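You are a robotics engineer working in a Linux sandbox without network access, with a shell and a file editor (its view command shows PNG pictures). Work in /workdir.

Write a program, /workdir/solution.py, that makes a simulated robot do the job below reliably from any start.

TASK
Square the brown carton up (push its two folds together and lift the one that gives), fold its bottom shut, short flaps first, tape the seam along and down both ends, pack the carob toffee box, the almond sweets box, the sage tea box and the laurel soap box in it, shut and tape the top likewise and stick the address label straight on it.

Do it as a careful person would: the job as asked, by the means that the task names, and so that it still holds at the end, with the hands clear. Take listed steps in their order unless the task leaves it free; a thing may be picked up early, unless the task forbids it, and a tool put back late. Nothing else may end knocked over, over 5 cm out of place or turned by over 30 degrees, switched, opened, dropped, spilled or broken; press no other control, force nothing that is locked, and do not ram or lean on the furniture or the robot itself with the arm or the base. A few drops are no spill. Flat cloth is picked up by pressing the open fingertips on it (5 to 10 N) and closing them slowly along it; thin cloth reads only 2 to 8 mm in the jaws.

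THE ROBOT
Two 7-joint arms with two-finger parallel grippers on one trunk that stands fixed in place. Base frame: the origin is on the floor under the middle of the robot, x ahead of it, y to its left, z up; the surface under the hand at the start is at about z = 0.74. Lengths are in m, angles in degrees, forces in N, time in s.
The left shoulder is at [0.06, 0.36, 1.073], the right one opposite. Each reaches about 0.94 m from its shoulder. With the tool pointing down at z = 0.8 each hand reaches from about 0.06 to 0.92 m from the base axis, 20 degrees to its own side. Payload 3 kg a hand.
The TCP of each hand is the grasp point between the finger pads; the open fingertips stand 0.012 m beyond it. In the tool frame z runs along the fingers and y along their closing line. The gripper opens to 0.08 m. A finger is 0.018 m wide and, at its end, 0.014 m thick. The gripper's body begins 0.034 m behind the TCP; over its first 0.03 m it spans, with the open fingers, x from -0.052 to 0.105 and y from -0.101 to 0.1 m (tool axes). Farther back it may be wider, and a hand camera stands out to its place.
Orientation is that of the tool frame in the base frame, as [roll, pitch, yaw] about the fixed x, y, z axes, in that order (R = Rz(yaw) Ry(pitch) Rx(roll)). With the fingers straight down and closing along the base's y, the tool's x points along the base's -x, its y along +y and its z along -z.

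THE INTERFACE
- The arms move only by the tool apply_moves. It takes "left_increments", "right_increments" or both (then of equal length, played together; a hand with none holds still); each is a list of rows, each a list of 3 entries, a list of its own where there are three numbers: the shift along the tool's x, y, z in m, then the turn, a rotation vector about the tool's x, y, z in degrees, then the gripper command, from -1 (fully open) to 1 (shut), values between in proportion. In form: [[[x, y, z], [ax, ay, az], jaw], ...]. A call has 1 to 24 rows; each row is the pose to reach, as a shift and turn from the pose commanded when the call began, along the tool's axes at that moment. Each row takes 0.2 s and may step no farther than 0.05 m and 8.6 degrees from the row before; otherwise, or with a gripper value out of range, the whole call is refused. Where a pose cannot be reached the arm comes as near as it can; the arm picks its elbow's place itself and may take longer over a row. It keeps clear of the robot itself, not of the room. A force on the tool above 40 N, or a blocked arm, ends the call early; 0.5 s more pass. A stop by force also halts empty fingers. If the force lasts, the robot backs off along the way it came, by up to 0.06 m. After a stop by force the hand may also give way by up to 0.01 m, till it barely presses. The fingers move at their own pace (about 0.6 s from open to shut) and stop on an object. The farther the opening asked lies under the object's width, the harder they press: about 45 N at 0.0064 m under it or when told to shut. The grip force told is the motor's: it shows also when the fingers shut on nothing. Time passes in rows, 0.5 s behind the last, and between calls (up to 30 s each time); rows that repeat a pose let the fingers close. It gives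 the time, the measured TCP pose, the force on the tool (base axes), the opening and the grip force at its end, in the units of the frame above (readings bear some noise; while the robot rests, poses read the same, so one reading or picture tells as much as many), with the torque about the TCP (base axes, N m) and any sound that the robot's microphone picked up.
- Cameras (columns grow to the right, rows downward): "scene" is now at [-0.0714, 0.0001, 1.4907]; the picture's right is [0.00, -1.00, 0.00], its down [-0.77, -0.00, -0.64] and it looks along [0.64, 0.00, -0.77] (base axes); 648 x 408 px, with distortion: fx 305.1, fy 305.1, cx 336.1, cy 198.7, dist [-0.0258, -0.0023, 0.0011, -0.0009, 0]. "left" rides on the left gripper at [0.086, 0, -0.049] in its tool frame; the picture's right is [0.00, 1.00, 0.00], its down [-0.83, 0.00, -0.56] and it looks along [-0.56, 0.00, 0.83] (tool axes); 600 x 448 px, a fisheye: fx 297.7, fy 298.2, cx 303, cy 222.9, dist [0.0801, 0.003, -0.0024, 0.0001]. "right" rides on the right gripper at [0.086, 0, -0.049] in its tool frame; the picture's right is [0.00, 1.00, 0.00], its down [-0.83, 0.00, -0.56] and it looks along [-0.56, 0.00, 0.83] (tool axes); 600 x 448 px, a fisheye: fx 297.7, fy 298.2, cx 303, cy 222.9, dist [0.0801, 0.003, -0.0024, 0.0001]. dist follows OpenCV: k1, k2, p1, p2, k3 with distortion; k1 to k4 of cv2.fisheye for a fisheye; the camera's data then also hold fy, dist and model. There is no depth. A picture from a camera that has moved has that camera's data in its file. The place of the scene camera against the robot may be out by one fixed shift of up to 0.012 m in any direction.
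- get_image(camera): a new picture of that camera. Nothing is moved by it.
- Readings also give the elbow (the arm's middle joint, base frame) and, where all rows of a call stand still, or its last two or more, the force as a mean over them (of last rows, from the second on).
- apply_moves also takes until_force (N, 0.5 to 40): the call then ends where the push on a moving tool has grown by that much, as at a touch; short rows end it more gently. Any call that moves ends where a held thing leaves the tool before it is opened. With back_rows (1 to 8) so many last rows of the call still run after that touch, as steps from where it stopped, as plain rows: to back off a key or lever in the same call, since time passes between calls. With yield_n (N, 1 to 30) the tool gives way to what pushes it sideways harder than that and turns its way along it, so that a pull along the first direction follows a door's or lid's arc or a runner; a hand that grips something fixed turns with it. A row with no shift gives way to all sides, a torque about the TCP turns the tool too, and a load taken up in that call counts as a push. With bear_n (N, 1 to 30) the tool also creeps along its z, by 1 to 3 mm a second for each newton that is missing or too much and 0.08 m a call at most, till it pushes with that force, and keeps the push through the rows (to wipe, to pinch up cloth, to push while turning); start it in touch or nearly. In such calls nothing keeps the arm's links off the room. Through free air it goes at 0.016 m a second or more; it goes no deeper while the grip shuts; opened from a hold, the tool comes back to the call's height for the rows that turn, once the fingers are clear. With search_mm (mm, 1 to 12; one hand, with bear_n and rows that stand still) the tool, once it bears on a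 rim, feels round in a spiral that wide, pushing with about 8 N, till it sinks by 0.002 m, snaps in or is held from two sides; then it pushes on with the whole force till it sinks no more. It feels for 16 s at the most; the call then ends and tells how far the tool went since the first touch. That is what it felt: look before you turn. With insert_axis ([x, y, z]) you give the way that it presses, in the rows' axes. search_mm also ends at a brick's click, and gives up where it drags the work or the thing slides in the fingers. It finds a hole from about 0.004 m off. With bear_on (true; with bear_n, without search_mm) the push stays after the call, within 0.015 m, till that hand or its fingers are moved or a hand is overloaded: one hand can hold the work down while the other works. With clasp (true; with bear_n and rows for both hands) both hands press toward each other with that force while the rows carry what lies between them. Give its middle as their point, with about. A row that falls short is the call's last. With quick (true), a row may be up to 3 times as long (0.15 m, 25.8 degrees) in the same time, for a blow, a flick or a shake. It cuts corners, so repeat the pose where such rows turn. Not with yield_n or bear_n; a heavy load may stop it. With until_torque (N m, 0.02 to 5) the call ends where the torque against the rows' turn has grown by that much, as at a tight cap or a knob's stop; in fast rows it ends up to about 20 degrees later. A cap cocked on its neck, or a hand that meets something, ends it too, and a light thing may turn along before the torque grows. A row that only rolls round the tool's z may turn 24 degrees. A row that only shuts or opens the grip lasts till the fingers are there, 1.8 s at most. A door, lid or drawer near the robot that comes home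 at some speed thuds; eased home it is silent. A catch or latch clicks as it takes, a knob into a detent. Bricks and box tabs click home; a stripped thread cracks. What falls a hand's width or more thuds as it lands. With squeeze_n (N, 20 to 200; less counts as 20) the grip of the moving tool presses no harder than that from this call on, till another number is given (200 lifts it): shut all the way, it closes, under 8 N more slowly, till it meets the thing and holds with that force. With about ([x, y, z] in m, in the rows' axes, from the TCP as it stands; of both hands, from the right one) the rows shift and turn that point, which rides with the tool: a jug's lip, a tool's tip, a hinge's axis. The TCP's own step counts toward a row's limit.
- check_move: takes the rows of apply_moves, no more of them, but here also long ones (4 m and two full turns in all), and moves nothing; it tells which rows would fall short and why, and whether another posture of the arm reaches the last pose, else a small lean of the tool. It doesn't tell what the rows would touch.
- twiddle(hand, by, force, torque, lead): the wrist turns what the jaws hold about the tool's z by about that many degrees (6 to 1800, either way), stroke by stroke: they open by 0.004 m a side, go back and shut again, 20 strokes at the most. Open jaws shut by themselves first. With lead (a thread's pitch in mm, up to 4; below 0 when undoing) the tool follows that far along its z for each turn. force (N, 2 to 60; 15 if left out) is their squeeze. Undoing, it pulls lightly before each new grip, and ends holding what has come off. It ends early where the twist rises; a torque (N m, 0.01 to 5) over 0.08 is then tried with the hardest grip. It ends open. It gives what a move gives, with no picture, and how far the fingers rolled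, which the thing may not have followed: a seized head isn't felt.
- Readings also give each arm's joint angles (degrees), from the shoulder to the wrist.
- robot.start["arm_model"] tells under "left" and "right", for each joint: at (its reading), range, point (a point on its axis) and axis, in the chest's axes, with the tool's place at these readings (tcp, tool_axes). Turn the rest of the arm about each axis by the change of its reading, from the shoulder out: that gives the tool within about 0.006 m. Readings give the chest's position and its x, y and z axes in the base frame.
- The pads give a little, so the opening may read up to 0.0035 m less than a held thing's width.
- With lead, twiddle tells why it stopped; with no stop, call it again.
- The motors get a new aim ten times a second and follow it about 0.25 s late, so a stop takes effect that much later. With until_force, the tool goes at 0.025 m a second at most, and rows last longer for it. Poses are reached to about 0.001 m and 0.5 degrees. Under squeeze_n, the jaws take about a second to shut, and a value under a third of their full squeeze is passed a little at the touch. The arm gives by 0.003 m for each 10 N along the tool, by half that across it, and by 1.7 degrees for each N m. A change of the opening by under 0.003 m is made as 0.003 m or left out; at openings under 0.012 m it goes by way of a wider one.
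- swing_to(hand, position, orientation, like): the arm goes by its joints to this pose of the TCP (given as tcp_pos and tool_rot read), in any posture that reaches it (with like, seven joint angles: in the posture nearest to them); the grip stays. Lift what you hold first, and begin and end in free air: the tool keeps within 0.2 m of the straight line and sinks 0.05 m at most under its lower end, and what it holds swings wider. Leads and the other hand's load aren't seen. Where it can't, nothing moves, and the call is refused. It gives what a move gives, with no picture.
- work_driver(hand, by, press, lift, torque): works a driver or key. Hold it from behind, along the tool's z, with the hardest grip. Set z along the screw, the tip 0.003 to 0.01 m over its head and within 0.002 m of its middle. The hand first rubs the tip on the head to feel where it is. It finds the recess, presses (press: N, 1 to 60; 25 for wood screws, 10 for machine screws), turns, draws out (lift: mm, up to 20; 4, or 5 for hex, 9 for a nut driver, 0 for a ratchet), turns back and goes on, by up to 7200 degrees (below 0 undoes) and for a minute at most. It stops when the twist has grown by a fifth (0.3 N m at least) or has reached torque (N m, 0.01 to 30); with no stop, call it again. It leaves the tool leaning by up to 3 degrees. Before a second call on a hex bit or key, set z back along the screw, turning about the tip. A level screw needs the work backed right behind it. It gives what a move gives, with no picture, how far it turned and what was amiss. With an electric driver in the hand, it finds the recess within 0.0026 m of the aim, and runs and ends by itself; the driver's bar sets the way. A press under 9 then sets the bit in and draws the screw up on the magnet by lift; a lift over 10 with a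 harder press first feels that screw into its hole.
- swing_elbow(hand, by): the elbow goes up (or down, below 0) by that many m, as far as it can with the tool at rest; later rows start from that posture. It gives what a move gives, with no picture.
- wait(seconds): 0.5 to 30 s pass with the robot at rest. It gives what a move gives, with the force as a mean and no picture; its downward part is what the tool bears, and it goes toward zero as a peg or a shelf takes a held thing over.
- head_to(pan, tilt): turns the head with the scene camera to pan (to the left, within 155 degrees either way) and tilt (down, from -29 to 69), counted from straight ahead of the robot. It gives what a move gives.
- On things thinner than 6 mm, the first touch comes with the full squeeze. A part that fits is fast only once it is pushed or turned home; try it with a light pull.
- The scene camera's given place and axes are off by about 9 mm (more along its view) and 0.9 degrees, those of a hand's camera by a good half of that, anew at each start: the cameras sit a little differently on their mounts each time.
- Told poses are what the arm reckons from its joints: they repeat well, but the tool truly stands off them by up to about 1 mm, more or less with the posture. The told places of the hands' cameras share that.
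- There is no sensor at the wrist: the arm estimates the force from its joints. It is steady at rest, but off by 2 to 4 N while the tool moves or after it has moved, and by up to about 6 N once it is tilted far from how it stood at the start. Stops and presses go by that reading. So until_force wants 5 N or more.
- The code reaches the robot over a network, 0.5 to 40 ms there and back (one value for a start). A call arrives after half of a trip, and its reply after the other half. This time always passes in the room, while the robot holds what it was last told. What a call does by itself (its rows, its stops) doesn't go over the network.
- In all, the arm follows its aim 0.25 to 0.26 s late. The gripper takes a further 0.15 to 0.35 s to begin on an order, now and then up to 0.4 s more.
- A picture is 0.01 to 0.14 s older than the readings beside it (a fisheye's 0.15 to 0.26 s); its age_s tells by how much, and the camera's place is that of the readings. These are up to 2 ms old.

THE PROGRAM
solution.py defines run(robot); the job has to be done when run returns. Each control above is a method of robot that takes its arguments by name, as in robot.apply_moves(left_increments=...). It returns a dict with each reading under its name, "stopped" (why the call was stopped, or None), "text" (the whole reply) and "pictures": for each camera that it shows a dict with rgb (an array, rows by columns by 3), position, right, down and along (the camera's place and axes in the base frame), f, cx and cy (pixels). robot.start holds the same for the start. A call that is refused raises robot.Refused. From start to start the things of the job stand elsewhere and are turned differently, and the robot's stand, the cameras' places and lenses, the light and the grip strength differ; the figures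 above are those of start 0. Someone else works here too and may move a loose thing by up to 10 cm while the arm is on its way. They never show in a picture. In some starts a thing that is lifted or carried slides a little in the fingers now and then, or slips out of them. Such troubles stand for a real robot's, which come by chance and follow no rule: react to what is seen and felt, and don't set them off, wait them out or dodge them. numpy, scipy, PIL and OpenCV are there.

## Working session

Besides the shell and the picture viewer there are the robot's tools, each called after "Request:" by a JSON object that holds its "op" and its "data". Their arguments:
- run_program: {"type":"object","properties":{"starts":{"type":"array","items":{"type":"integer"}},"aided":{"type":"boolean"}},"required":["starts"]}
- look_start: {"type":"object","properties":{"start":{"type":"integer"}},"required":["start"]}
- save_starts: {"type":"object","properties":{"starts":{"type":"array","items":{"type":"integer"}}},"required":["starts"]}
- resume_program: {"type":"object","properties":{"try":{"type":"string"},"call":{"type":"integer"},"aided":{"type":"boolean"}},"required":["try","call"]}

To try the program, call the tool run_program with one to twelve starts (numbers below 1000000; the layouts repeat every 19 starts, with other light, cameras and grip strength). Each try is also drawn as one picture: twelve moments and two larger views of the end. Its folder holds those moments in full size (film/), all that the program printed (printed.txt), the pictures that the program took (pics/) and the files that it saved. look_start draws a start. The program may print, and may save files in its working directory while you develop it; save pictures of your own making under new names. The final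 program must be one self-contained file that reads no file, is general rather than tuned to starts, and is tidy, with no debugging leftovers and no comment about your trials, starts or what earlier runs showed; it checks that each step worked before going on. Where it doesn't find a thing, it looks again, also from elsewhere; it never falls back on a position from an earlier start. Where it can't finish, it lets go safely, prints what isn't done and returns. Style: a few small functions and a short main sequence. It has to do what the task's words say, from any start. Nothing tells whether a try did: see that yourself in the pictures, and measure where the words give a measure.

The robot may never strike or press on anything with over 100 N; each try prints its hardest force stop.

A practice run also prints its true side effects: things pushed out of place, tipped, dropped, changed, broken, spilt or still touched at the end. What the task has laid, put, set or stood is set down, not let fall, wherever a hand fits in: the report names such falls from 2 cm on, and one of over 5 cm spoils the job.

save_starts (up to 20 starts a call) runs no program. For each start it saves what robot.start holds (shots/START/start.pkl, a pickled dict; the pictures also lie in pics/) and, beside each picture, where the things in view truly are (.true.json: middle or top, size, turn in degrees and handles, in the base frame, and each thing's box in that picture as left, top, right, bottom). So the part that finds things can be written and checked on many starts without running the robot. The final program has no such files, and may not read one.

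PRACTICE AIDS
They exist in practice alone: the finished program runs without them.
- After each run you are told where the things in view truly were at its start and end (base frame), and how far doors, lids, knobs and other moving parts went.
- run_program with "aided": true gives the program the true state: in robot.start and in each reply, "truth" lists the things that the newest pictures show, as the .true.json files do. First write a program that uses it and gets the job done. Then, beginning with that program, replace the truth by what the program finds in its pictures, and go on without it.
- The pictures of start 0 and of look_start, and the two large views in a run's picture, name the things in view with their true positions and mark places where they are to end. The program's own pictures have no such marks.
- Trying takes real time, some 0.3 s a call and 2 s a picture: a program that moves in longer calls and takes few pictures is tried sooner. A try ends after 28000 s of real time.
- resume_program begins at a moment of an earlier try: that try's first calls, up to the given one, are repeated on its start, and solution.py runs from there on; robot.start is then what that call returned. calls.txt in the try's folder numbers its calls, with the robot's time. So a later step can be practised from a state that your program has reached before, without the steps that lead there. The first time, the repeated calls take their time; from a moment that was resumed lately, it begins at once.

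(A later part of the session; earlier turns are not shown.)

View /workdir/tmp/v0.jpg

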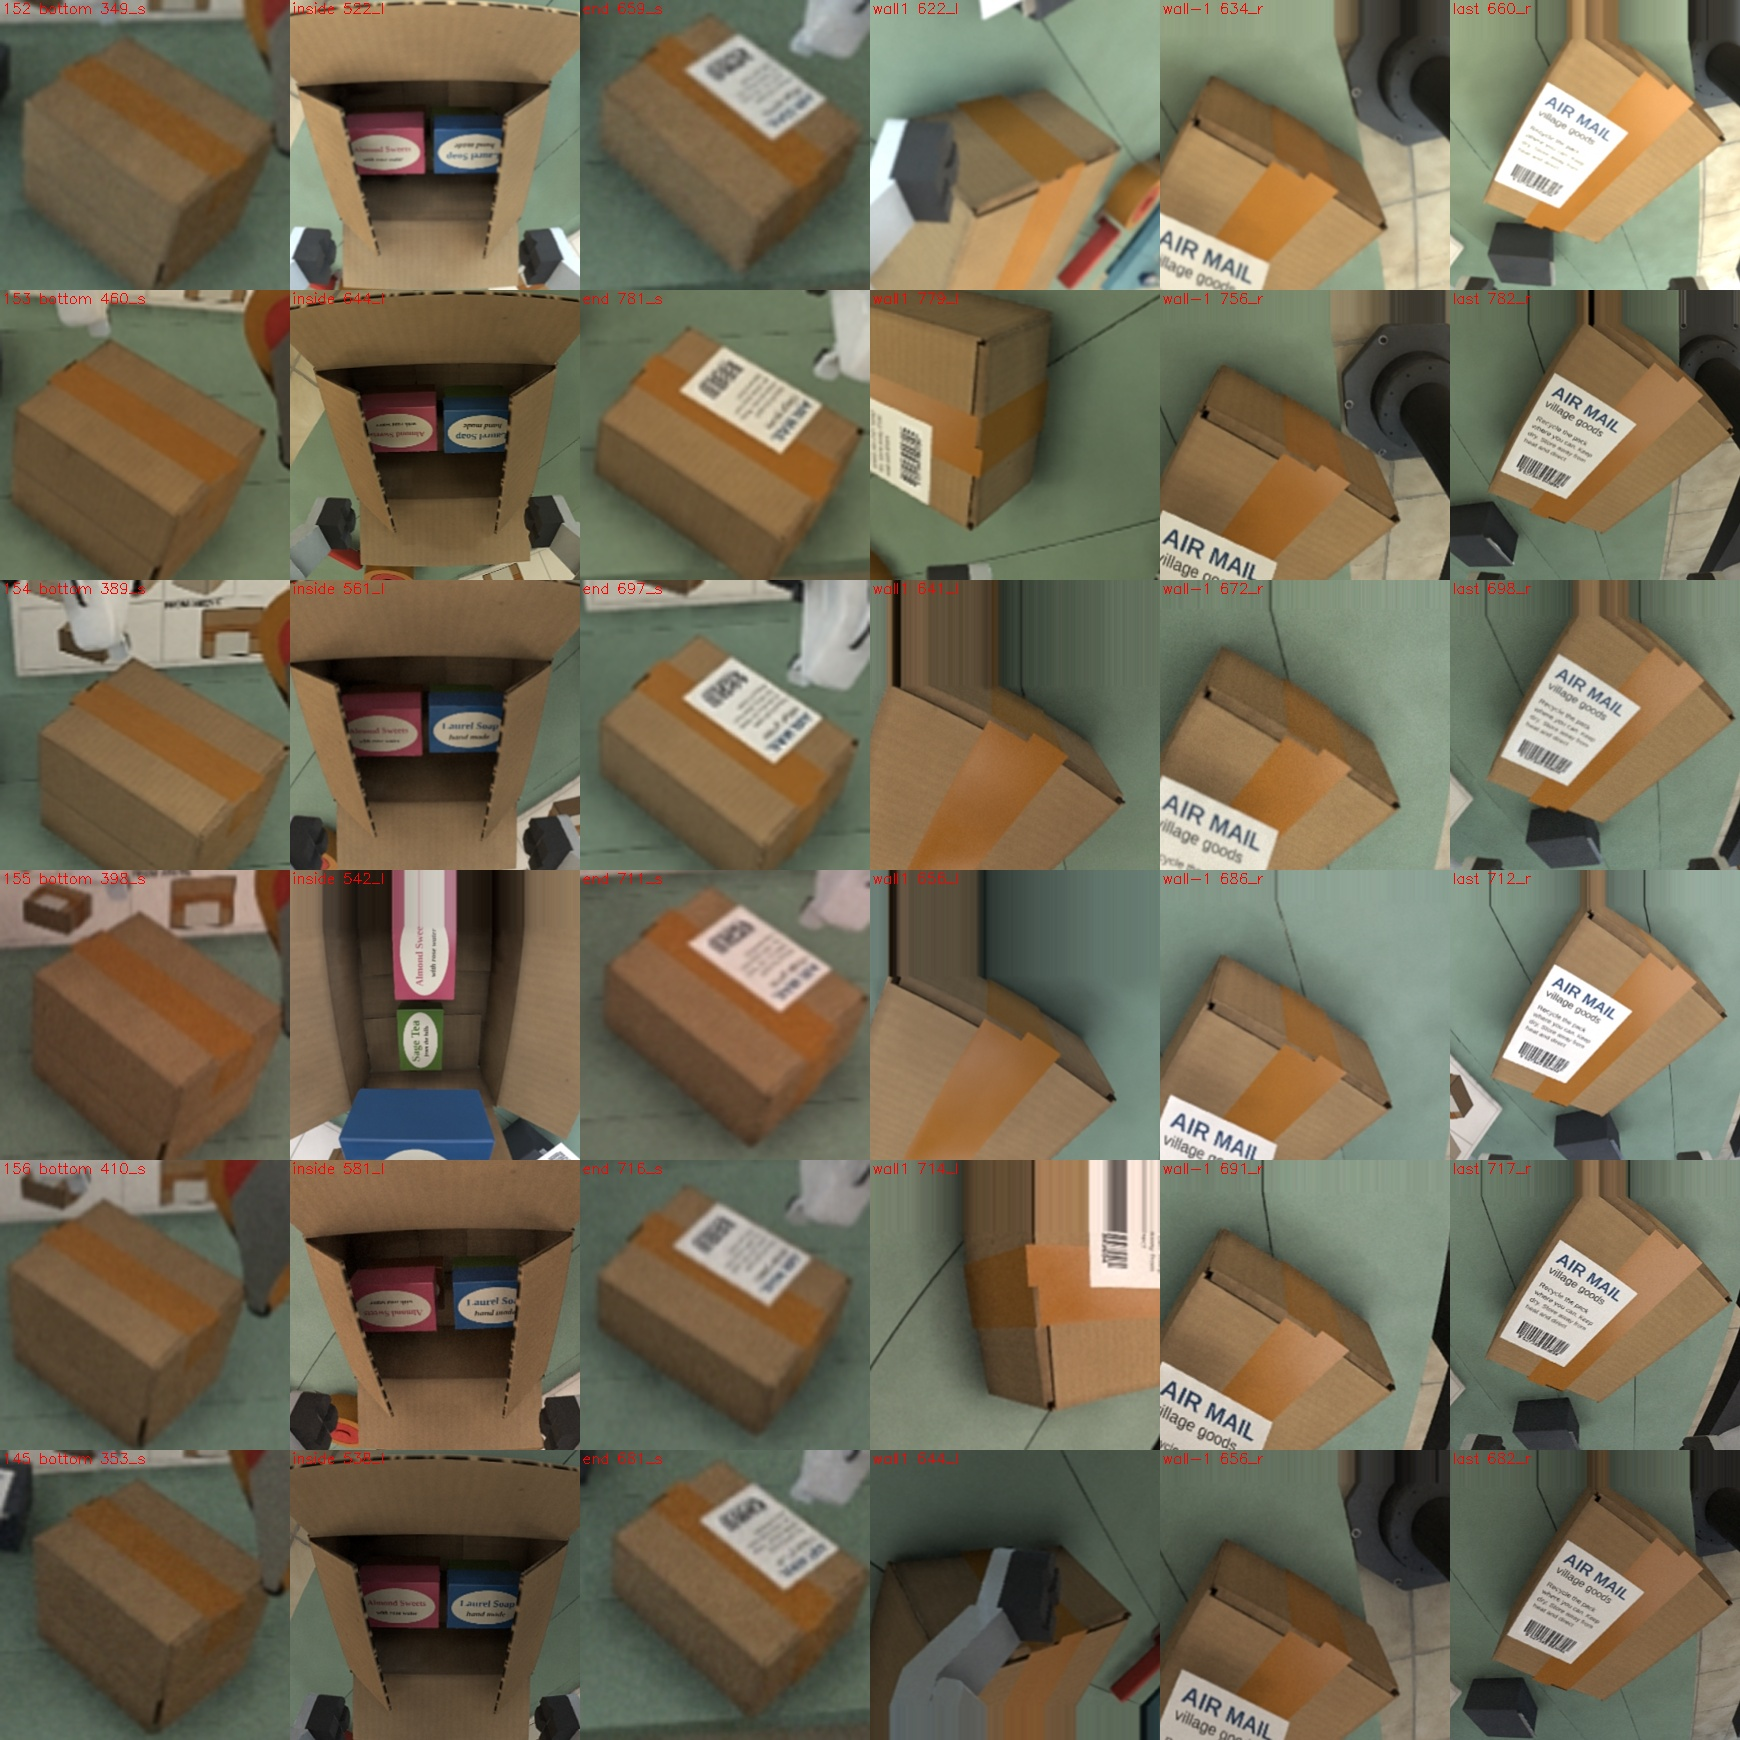

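View /workdir/tmp/v1.jpg

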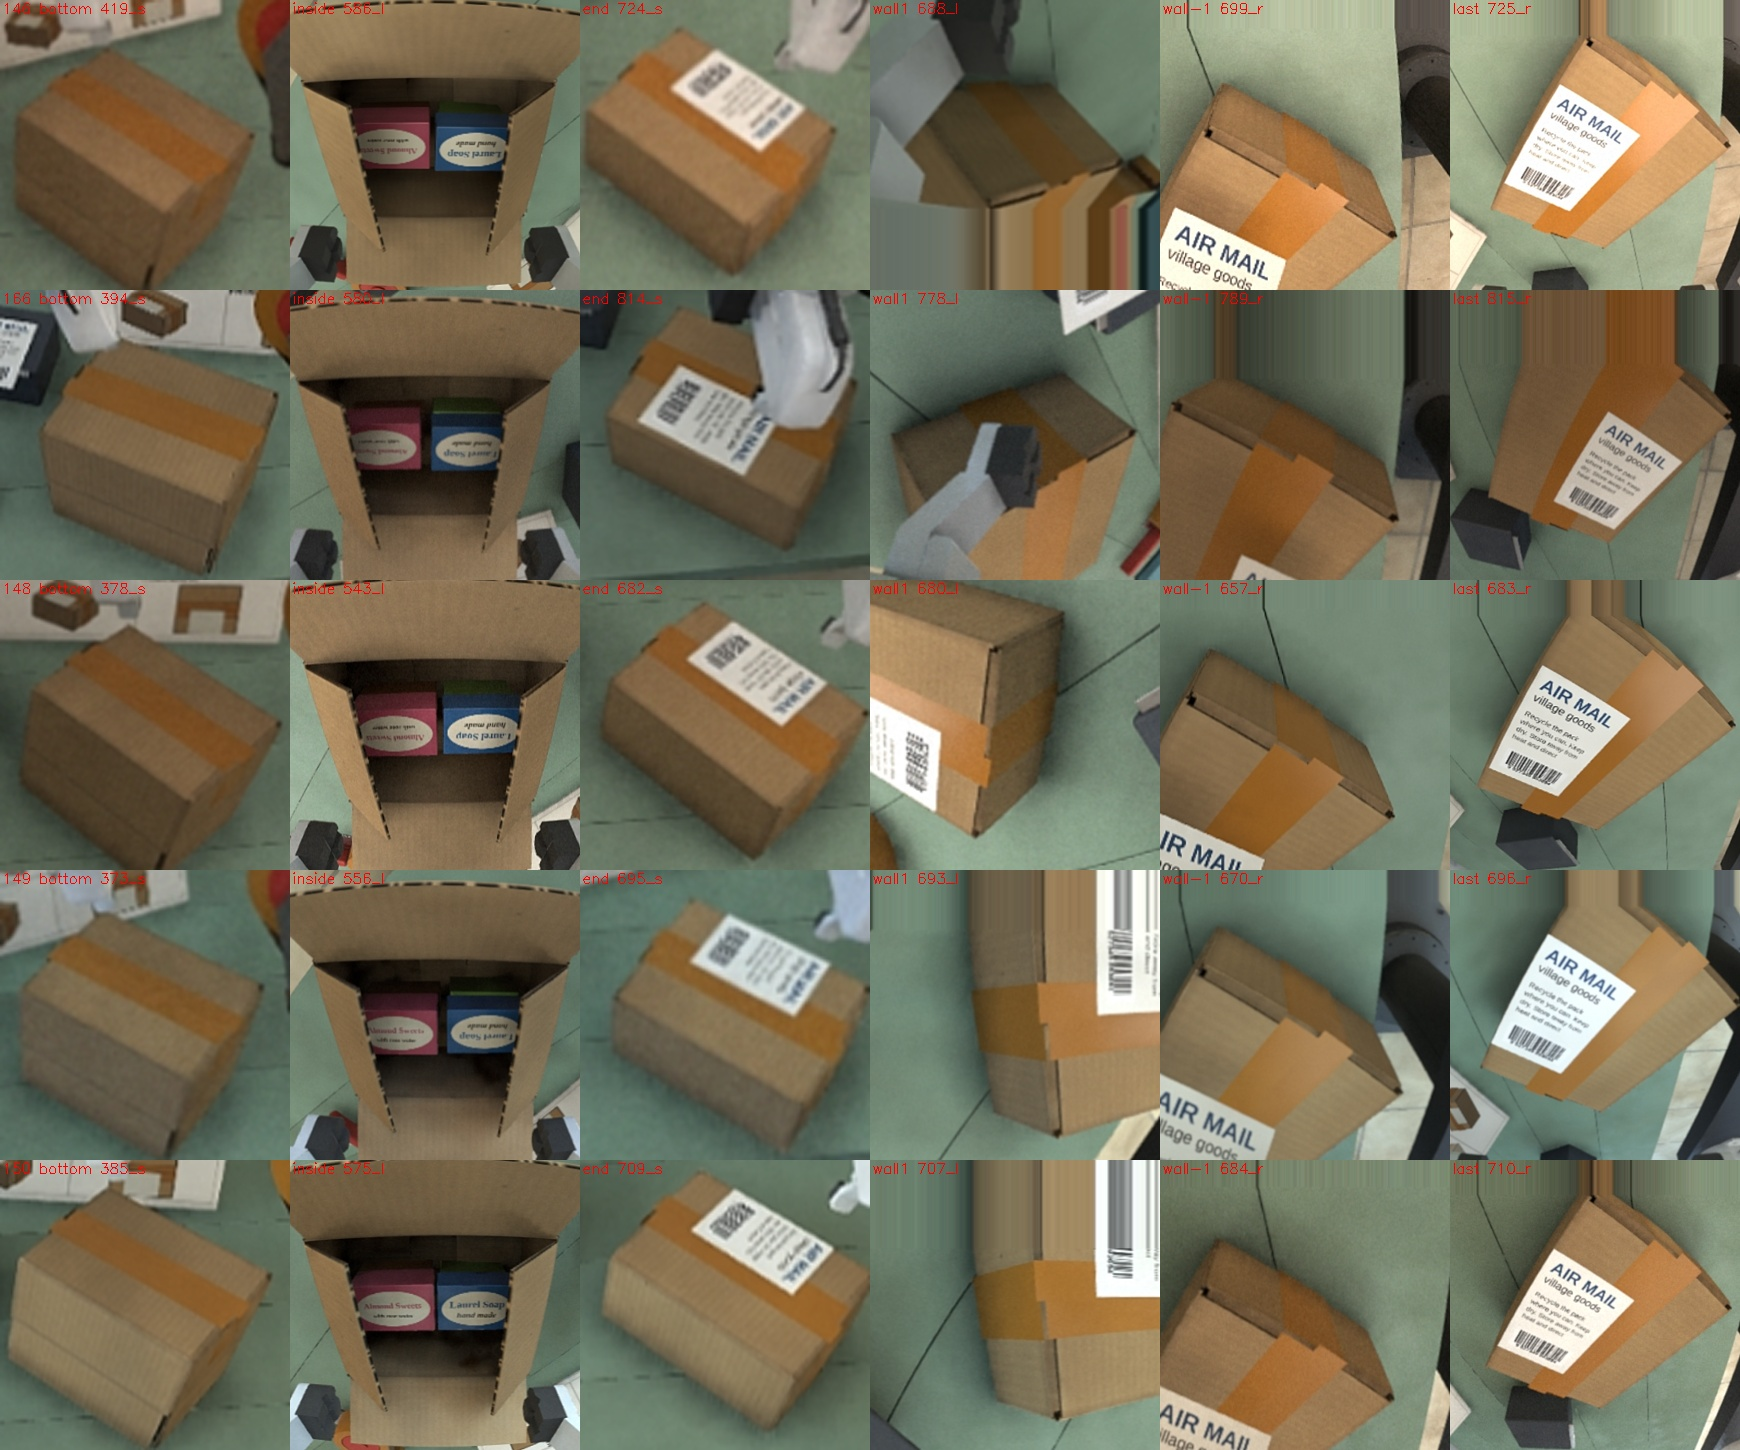

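View /workdir/runs/129_start151/film.png

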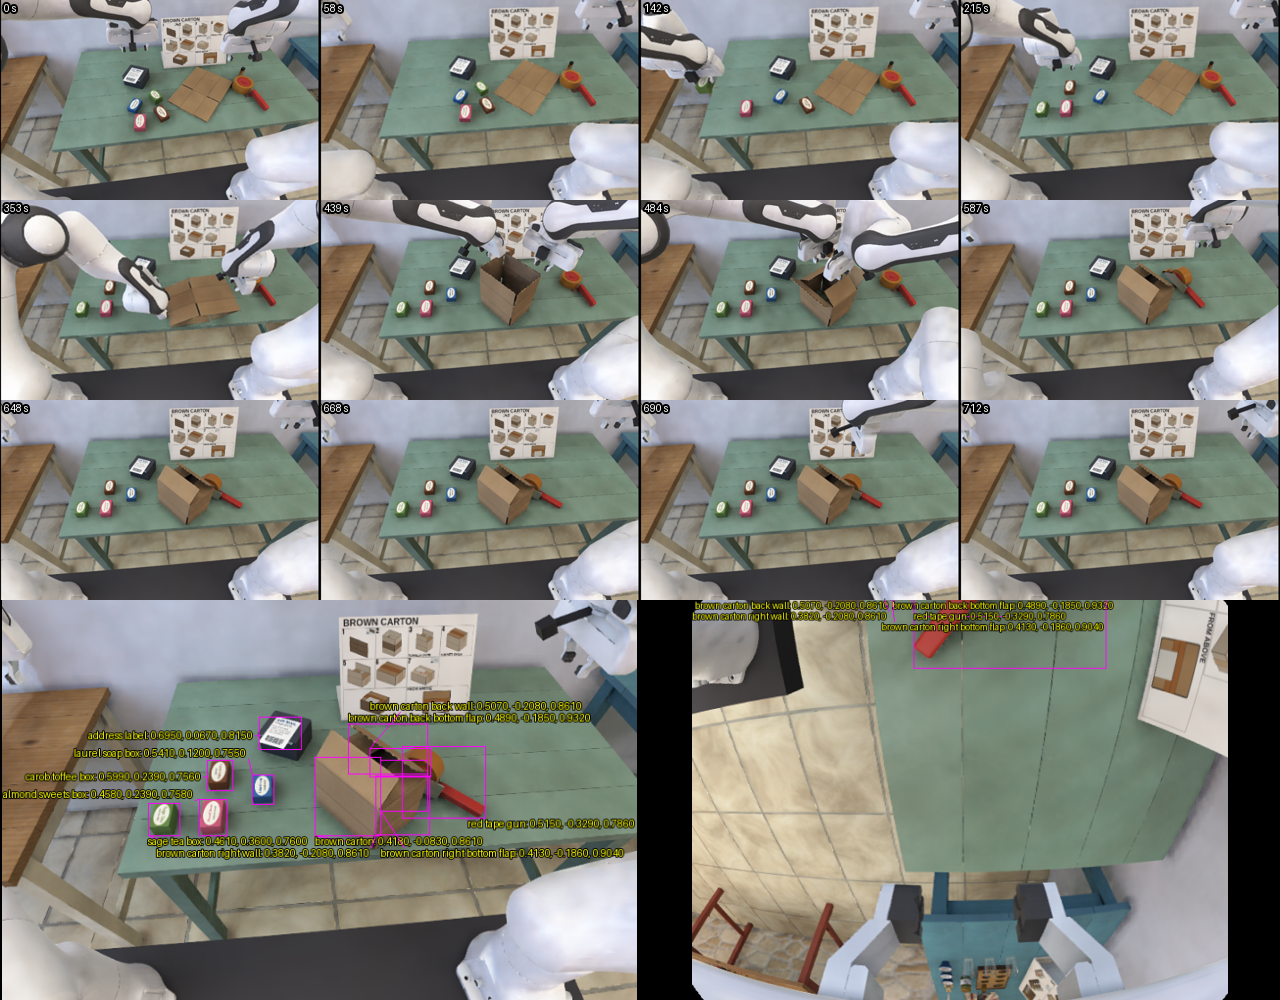

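View /workdir/runs/129_start166/film.png

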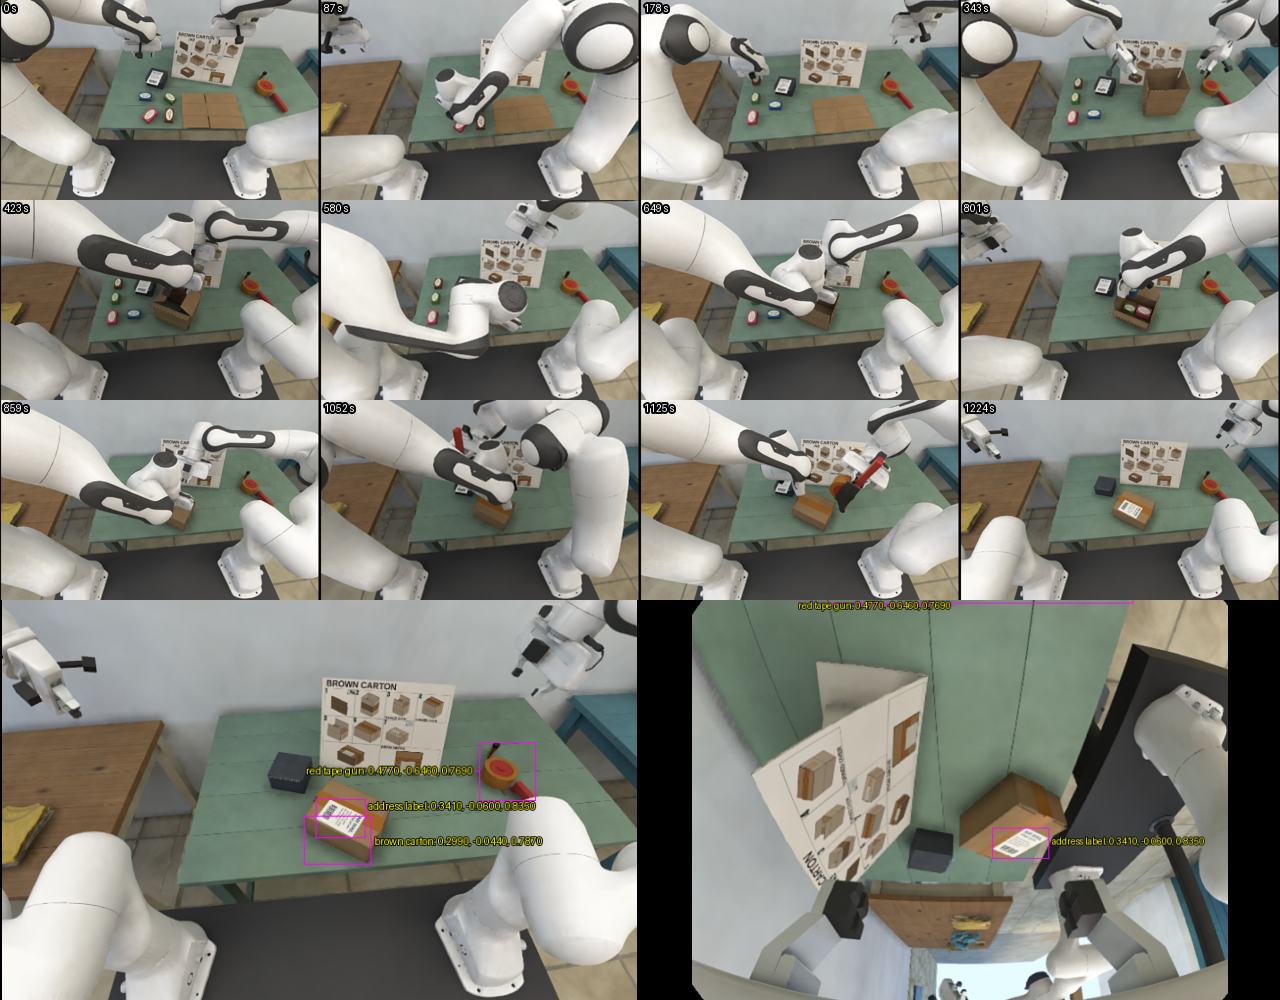

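```bash
cd /workdir && ls runs/129_start151 runs/129_start151/film; ls runs/129_start151/pics/*.png | tail -50 | xargs -n1 basename | tr '\n' ' '; echo; awk '$0 ~ /./' runs/129_start151/calls.txt | awk 'NR>285' | cut -c1-200 | head -90; wc -l src/*
```

```text
runs/129_start151:
calls.txt
film
film.png
pics
printed.txt
solution.py

runs/129_start151/film:
00_0s.png
01_58s.png
02_142s.png
03_215s.png
04_353s.png
05_439s.png
06_484s.png
07_587s.png
08_648s.png
09_668s.png
10_690s.png
11_712s.png
326_left.png 327_right.png 328_scene.png 333_left.png 334_right.png 335_scene.png 339_left.png 340_right.png 341_scene.png 347_left.png 348_right.png 349_scene.png 353_left.png 354_right.png 355_scene.png 363_left.png 364_right.png 365_scene.png 368_right.png 374_right.png 377_right.png 384_right.png 390_scene.png 395_right.png 398_right.png 406_right.png 407_scene.png 410_right.png 413_right.png 420_right.png 421_scene.png 424_right.png 425_scene.png 431_scene.png 436_right.png 437_scene.png 441_scene.png 447_scene.png 452_right.png 453_scene.png 457_scene.png 463_scene.png 468_right.png 469_scene.png 475_scene.png 480_right.png 481_scene.png 487_scene.png 492_right.png 493_scene.png 
286 454.4 s get_image
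287 454.5 s get_image
288 458.6 s apply_moves
289 461.1 s apply_moves
290 462.1 s wait
291 462.1 s get_image
292 462.2 s get_image
293 462.2 s get_image
294 463.3 s apply_moves
295 468.6 s apply_moves
296 469.3 s apply_moves
297 470.3 s wait
298 470.3 s get_image
299 470.4 s get_image
300 470.4 s get_image
301 472.7 s apply_moves
302 473.9 s apply_moves
303 474.9 s wait
304 474.9 s get_image
305 474.9 s get_image
306 475.0 s get_image
307 476.1 s apply_moves
308 479.2 s apply_moves
309 480.5 s apply_moves
310 482.6 s apply_moves
311 483.6 s wait
312 483.6 s get_image
313 483.7 s get_image
314 483.7 s get_image
315 487.6 s apply_moves
316 490.5 s apply_moves
317 491.5 s wait
318 491.5 s get_image
319 491.6 s get_image
320 491.6 s get_image
321 492.8 s apply_moves
322 493.5 s apply_moves
323 498.8 s apply_moves
324 503.7 s apply_moves
325 509.0 s apply_moves
326 511.4 s apply_moves
327 512.4 s wait
328 512.4 s get_image
329 512.4 s get_image
330 512.5 s get_image
331 517.1 s apply_moves
332 518.1 s wait
333 518.1 s get_image
334 519.5 s apply_moves
335 520.6 s apply_moves
336 523.3 s apply_moves
337 525.4 s apply_moves
338 526.6 s apply_moves
339 526.6 s get_image
340 528.1 s apply_moves
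341 530.9 s apply_moves
342 530.9 s get_image
343 535.2 s apply_moves
344 537.4 s swing_to
345 542.5 s apply_moves
346 545.1 s apply_moves
347 546.1 s wait
348 546.1 s get_image
349 547.3 s apply_moves
350 548.4 s apply_moves
351 549.5 s wait
352 550.2 s apply_moves
353 553.4 s apply_moves
354 553.4 s get_image
355 559.7 s apply_moves
356 560.6 s apply_moves
357 565.3 s apply_moves
358 566.3 s wait
359 566.3 s get_image
360 570.0 s apply_moves
361 571.0 s wait
362 571.0 s get_image
363 571.8 s apply_moves
364 574.5 s apply_moves
365 579.8 s apply_moves
366 582.9 s apply_moves
367 585.4 s apply_moves
368 586.5 s wait
369 586.5 s get_image
370 586.5 s get_image
371 590.6 s apply_moves
372 591.6 s wait
373 591.6 s get_image
374 596.0 s apply_moves
375 597.0 s wait
   184 src/arms.py
   146 src/camera.py
    57 src/dev.py
    68 src/devrun.py
   487 src/job.py
   358 src/layout.py
    12 src/main.py
   105 src/motion.py
   142 src/reach.py
   165 src/scene.py
   225 src/sight.py
   336 src/strokes.py
  2285 total
```

```bash
cd /workdir && P=runs/129_start151/pics; python3 tmp/mont.py 4 0.75 $P/368_right.png $P/374_right.png $P/377_right.png $P/384_right.png $P/390_scene.png $P/395_right.png $P/398_right.png $P/406_right.png $P/407_scene.png $P/410_right.png $P/413_right.png $P/420_right.png $P/421_scene.png $P/424_right.png $P/431_scene.png $P/436_right.png; cp tmp/a.jpg tmp/b.jpg; ls runs/129_start166/pics/*.png | tail -75 | xargs -n1 basename | tr '\n' ' '; sed -n 150,330p src/job.py
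```

```text
413_left.png 414_right.png 415_scene.png 421_left.png 422_right.png 423_scene.png 432_left.png 433_right.png 434_scene.png 440_left.png 441_right.png 442_scene.png 452_left.png 453_right.png 454_scene.png 460_left.png 461_right.png 462_scene.png 466_left.png 467_right.png 468_scene.png 475_left.png 484_left.png 485_right.png 486_scene.png 498_right.png 510_left.png 511_right.png 512_scene.png 523_right.png 532_left.png 533_right.png 534_scene.png 543_right.png 552_left.png 553_right.png 554_scene.png 566_left.png 567_right.png 568_scene.png 574_left.png 575_right.png 576_scene.png 580_left.png 581_right.png 582_scene.png 590_left.png 591_right.png 592_scene.png 595_right.png 601_right.png 604_right.png 610_right.png 611_left.png 612_scene.png 685_right.png 690_right.png 696_right.png 699_right.png 708_right.png 709_left.png 710_scene.png 761_left.png 762_scene.png 763_scene.png 773_right.png 778_left.png 789_right.png 790_left.png 791_right.png 792_scene.png 812_left.png 813_right.png 814_scene.png 815_right.png def ready_boxes(scene):
    """While the carton is still flat, each box gets a place from which it can be packed."""
    for name in loose_boxes(scene):
        insist(park_box, scene, name, scene.needed)


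def work(scene, courses, *states, goal=None, play=Arms.play):
    """Goes through one of some courses on the carton, then looks whether it is in one of the states that this leads to or as it was."""
    clear_boxes(scene, courses()[0])
    steps = scene.at_carton(courses)
    before = scene.shape, scene.angles
    scene.expect(scene.carton, before, *states)
    play(scene.arms, steps)
    scene.arms.settle()
    scene.expect(scene.carton if goal is None else goal, *states, before)
    scene.look()


def look_around(scene):
    scene.balance()
    scene.survey()
    scene.calibrate()
    scene.survey()


def choose_places(scene):
    """The weaker the jaws, the farther the tape gun has to lean over to press on the last wall without prying them open."""
    arms = scene.arms
    arms.play(way("right", EASY, arms.aimed["right"], jaw=0), squeeze_n=200)
    arms.settle()
    lean = np.interp(arms.reading["right_gripper_force"], [16, 22], [78, 56])
    scene.bench, scene.lean = choose_bench(arms, scene.table, scene.places, lean)


def lay_out(scene):
    """Makes room, and drags the flat carton to where both hands can work on it."""
    arms = scene.arms
    goal, route = choose_opening(arms, scene.table, scene.carton, scene.bench), []
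    for _ in range(7):
        if len(route) < 2 or not close(scene.carton, route[0], 0.03, 10):
            route = [scene.carton] if close(scene.carton, goal, 0.012, 4) else choose_route(arms, scene.table, scene.carton, goal)
            scene.needed = needed_room(route, scene.bench)
        if len(route) == 1:
            return
        route = route[1:]
        work(scene, lambda: drags(scene.carton, route[0]), (lying, [2]), goal=route[0])
    raise Failed("the carton does not follow the hands")


def roll(arms, steps):
    """Rolls the carton over, with the hands as much closer together as it takes to feel a firm hold."""
    def squeeze():
        return (arms.force("right") - arms.force("left")) @ line / 2

    line = unit(steps[3]["right"][:3, 3] - steps[3]["left"][:3, 3])
    arms.play(steps[:3])
    rest = squeeze()
    arms.play(steps[3:4])
    closer = np.clip((13 + rest - squeeze()) / 4000, 0, 0.004) * line
    arms.play([{**step, "left": shifted(step["left"], closer), "right": shifted(step["right"], -closer)} for step in steps[3:]])


def rim(scene):
    return at_level(scene.carton, BOTTOM_RIM if scene.shape is BOTTOM_UP else TOP_RIM)


def slide_carton(scene, goal):
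    """Slides the open carton to a place and pulls it square."""
    for _ in range(4):
        if close(scene.carton, goal, 0.012, 4) and abs(scene.angles[0] - 90) < 5:
            return
        work(scene, lambda: [both(carrying, rim(scene), at_level(goal, rim(scene)[2, 3]), scene.angles[0])],
             (scene.shape, (90, *scene.angles[1:])), goal=goal, play=partial(Arms.play, squeeze_n=20))
    raise Failed("the carton does not follow the hands")


def shove(scene, goal):
    """Slides the carton to a place once its flaps are folded."""
    height = rim(scene)[2, 3] - 0.012
    work(scene, lambda: [both(shoving, at_level(scene.carton, height), at_level(goal, height))], (scene.shape, scene.angles), goal=goal, play=roll)


def shove_back(scene):
    """Brings the carton back to its place if it is far from that, or if the tape gun has no room where it is."""
    zone, fixed = taping_zone(scene.lean), fixtures(scene.arms) + [scene.arms.links["right"].column]
    for _ in range(3):
        if close(scene.carton, scene.bench, *((0.025, 8) if room_for(zone, scene.carton, fixed) > 0.004 else (0.01, 2.5))):
            return
        shove(scene, scene.bench)


def square_up(scene):
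    """Opens the flat carton into a tube and stands that bottom up."""
    def stroke():
        angle = scene.angles[0]
        if angle < 15:
            return lambda: [opening(scene.carton)], [(lying, [24]), (lying, [50])], Arms.play
        if angle < 63:
            return lambda: [overbending(scene.carton, scene.angles[0])], [(lying, [76]), (lying, [50])], Arms.play
        return lambda: standing_up(scene.carton, scene.angles[0]), [(BOTTOM_UP, UPRIGHT)], roll

    for _ in range(7):
        if scene.shape is BOTTOM_UP:
            return slide_carton(scene, scene.bench)
        courses, states, play = stroke()
        if any(scene.arms.plan(steps, ("carton", *BOXES), -0.1)[0] > 0 for steps in courses()):
            work(scene, courses, *states, play=play)
        else:
            scene.arms.withdraw()
            lay_out(scene)
    raise Failed("the carton does not stay square")


def turn_over(scene):
    for _ in range(5):
        if scene.shape is TOP_UP:
            return slide_carton(scene, scene.bench)
        quarter = int(scene.shape is on_end)
        state, goal = [((on_end, ()), scene.bench @ pose(-0.035 * X)), ((TOP_UP, UPRIGHT), scene.bench)][quarter]
        work(scene, lambda: turning_over(scene.carton, scene.bench, quarter), state, goal=goal, play=roll)
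    raise Failed("the carton does not turn over")


def splay(scene):
    work(scene, lambda: [both(splaying, rim(scene))], (scene.shape, SPLAYED))
    check(max(scene.angles[1::2]) < -30, "the long flaps do not stay out of the way")


def fold_short_flaps(scene):
    if scene.shape is BOTTOM_UP:
        work(scene, lambda: [both(creasing, rim(scene))], (scene.shape, CREASED))
    work(scene, lambda: [both(short_folding, rim(scene), 0.014 if scene.shape is BOTTOM_UP else 0.003)], (scene.shape, HALF_SHUT))
    check(min(scene.angles[2::2]) > 35 and abs(scene.angles[0] - 90) < 8, "the short flaps do not stay folded")


def fold_long_flaps(scene):
    work(scene, lambda: [long_folding(rim(scene), 96 if scene.shape is BOTTOM_UP else 91)], (scene.shape, FOLDED))
    check(min(scene.angles[1::2]) > 25, "the long flaps do not stay folded")


class Strip:
    """Leads the tape gun over the carton and feels with its roller where the walls and the top really are."""

    def __init__(self, arms, C, lean):
        self.arms, self.C, self.lean, self.grip, self.rest = arms, C, lean, GRIP, None

    def play(self, *stages):
        for stage in stages:
            self.arms.play(taping(self.C, self.lean, self.grip)[stage])

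    def roller(self):
        return placed(self.arms.aimed["right"] @ np.linalg.inv(self.grip), ROLLER)

    def senses(self):
        return np.r_[self.arms.force("right") / 1.5, np.array(self.arms.reading["right_torque"]) / 0.12, self.arms.width("right")]

    def push(self, normal):
        """The push on the roller, from force and torque; weak jaws that give way to it count as more of it."""
        normal, change = self.C[:3, :3] @ normal, self.senses() - self.rest
        each = np.r_[normal / 1.5, np.cross(self.roller() - self.arms.aimed["right"][:3, 3], normal) / 0.12]
        return change[:6] @ each / (each @ each) + 4000 * change[6]

    def feel(self, step, done, place):
        """Steps on till something is felt, and takes the roller to be at a place along that way then."""
        for _ in range(20):
            if done():
                axis = np.abs(unit(step))
                self.C = self.C @ pose(axis * (placed(np.linalg.inv(self.C), self.roller()) - place))
                return
            self.arms.play(way("right", CREEP, shifted(self.arms.aimed["right"], self.C[:3, :3] @ step)))
        raise Failed("the tape gun does not meet the carton")

    def press(self, normal, stage):
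        """Presses the roller on an end and rolls along that, then presses harder till tape is heard to come off the roll."""
        self.rest = self.senses()
        self.feel(-0.002 * normal, lambda: self.push(normal) > 6.5, 0.11 * normal)
        self.arms.heard = ""
        self.play(stage)
        if "rip" not in self.arms.heard:
            self.feel(-0.002 * normal, lambda: "rip" in self.arms.heard or self.push(normal) > 12, 0.11 * normal)
        return "rip" in self.arms.heard
```

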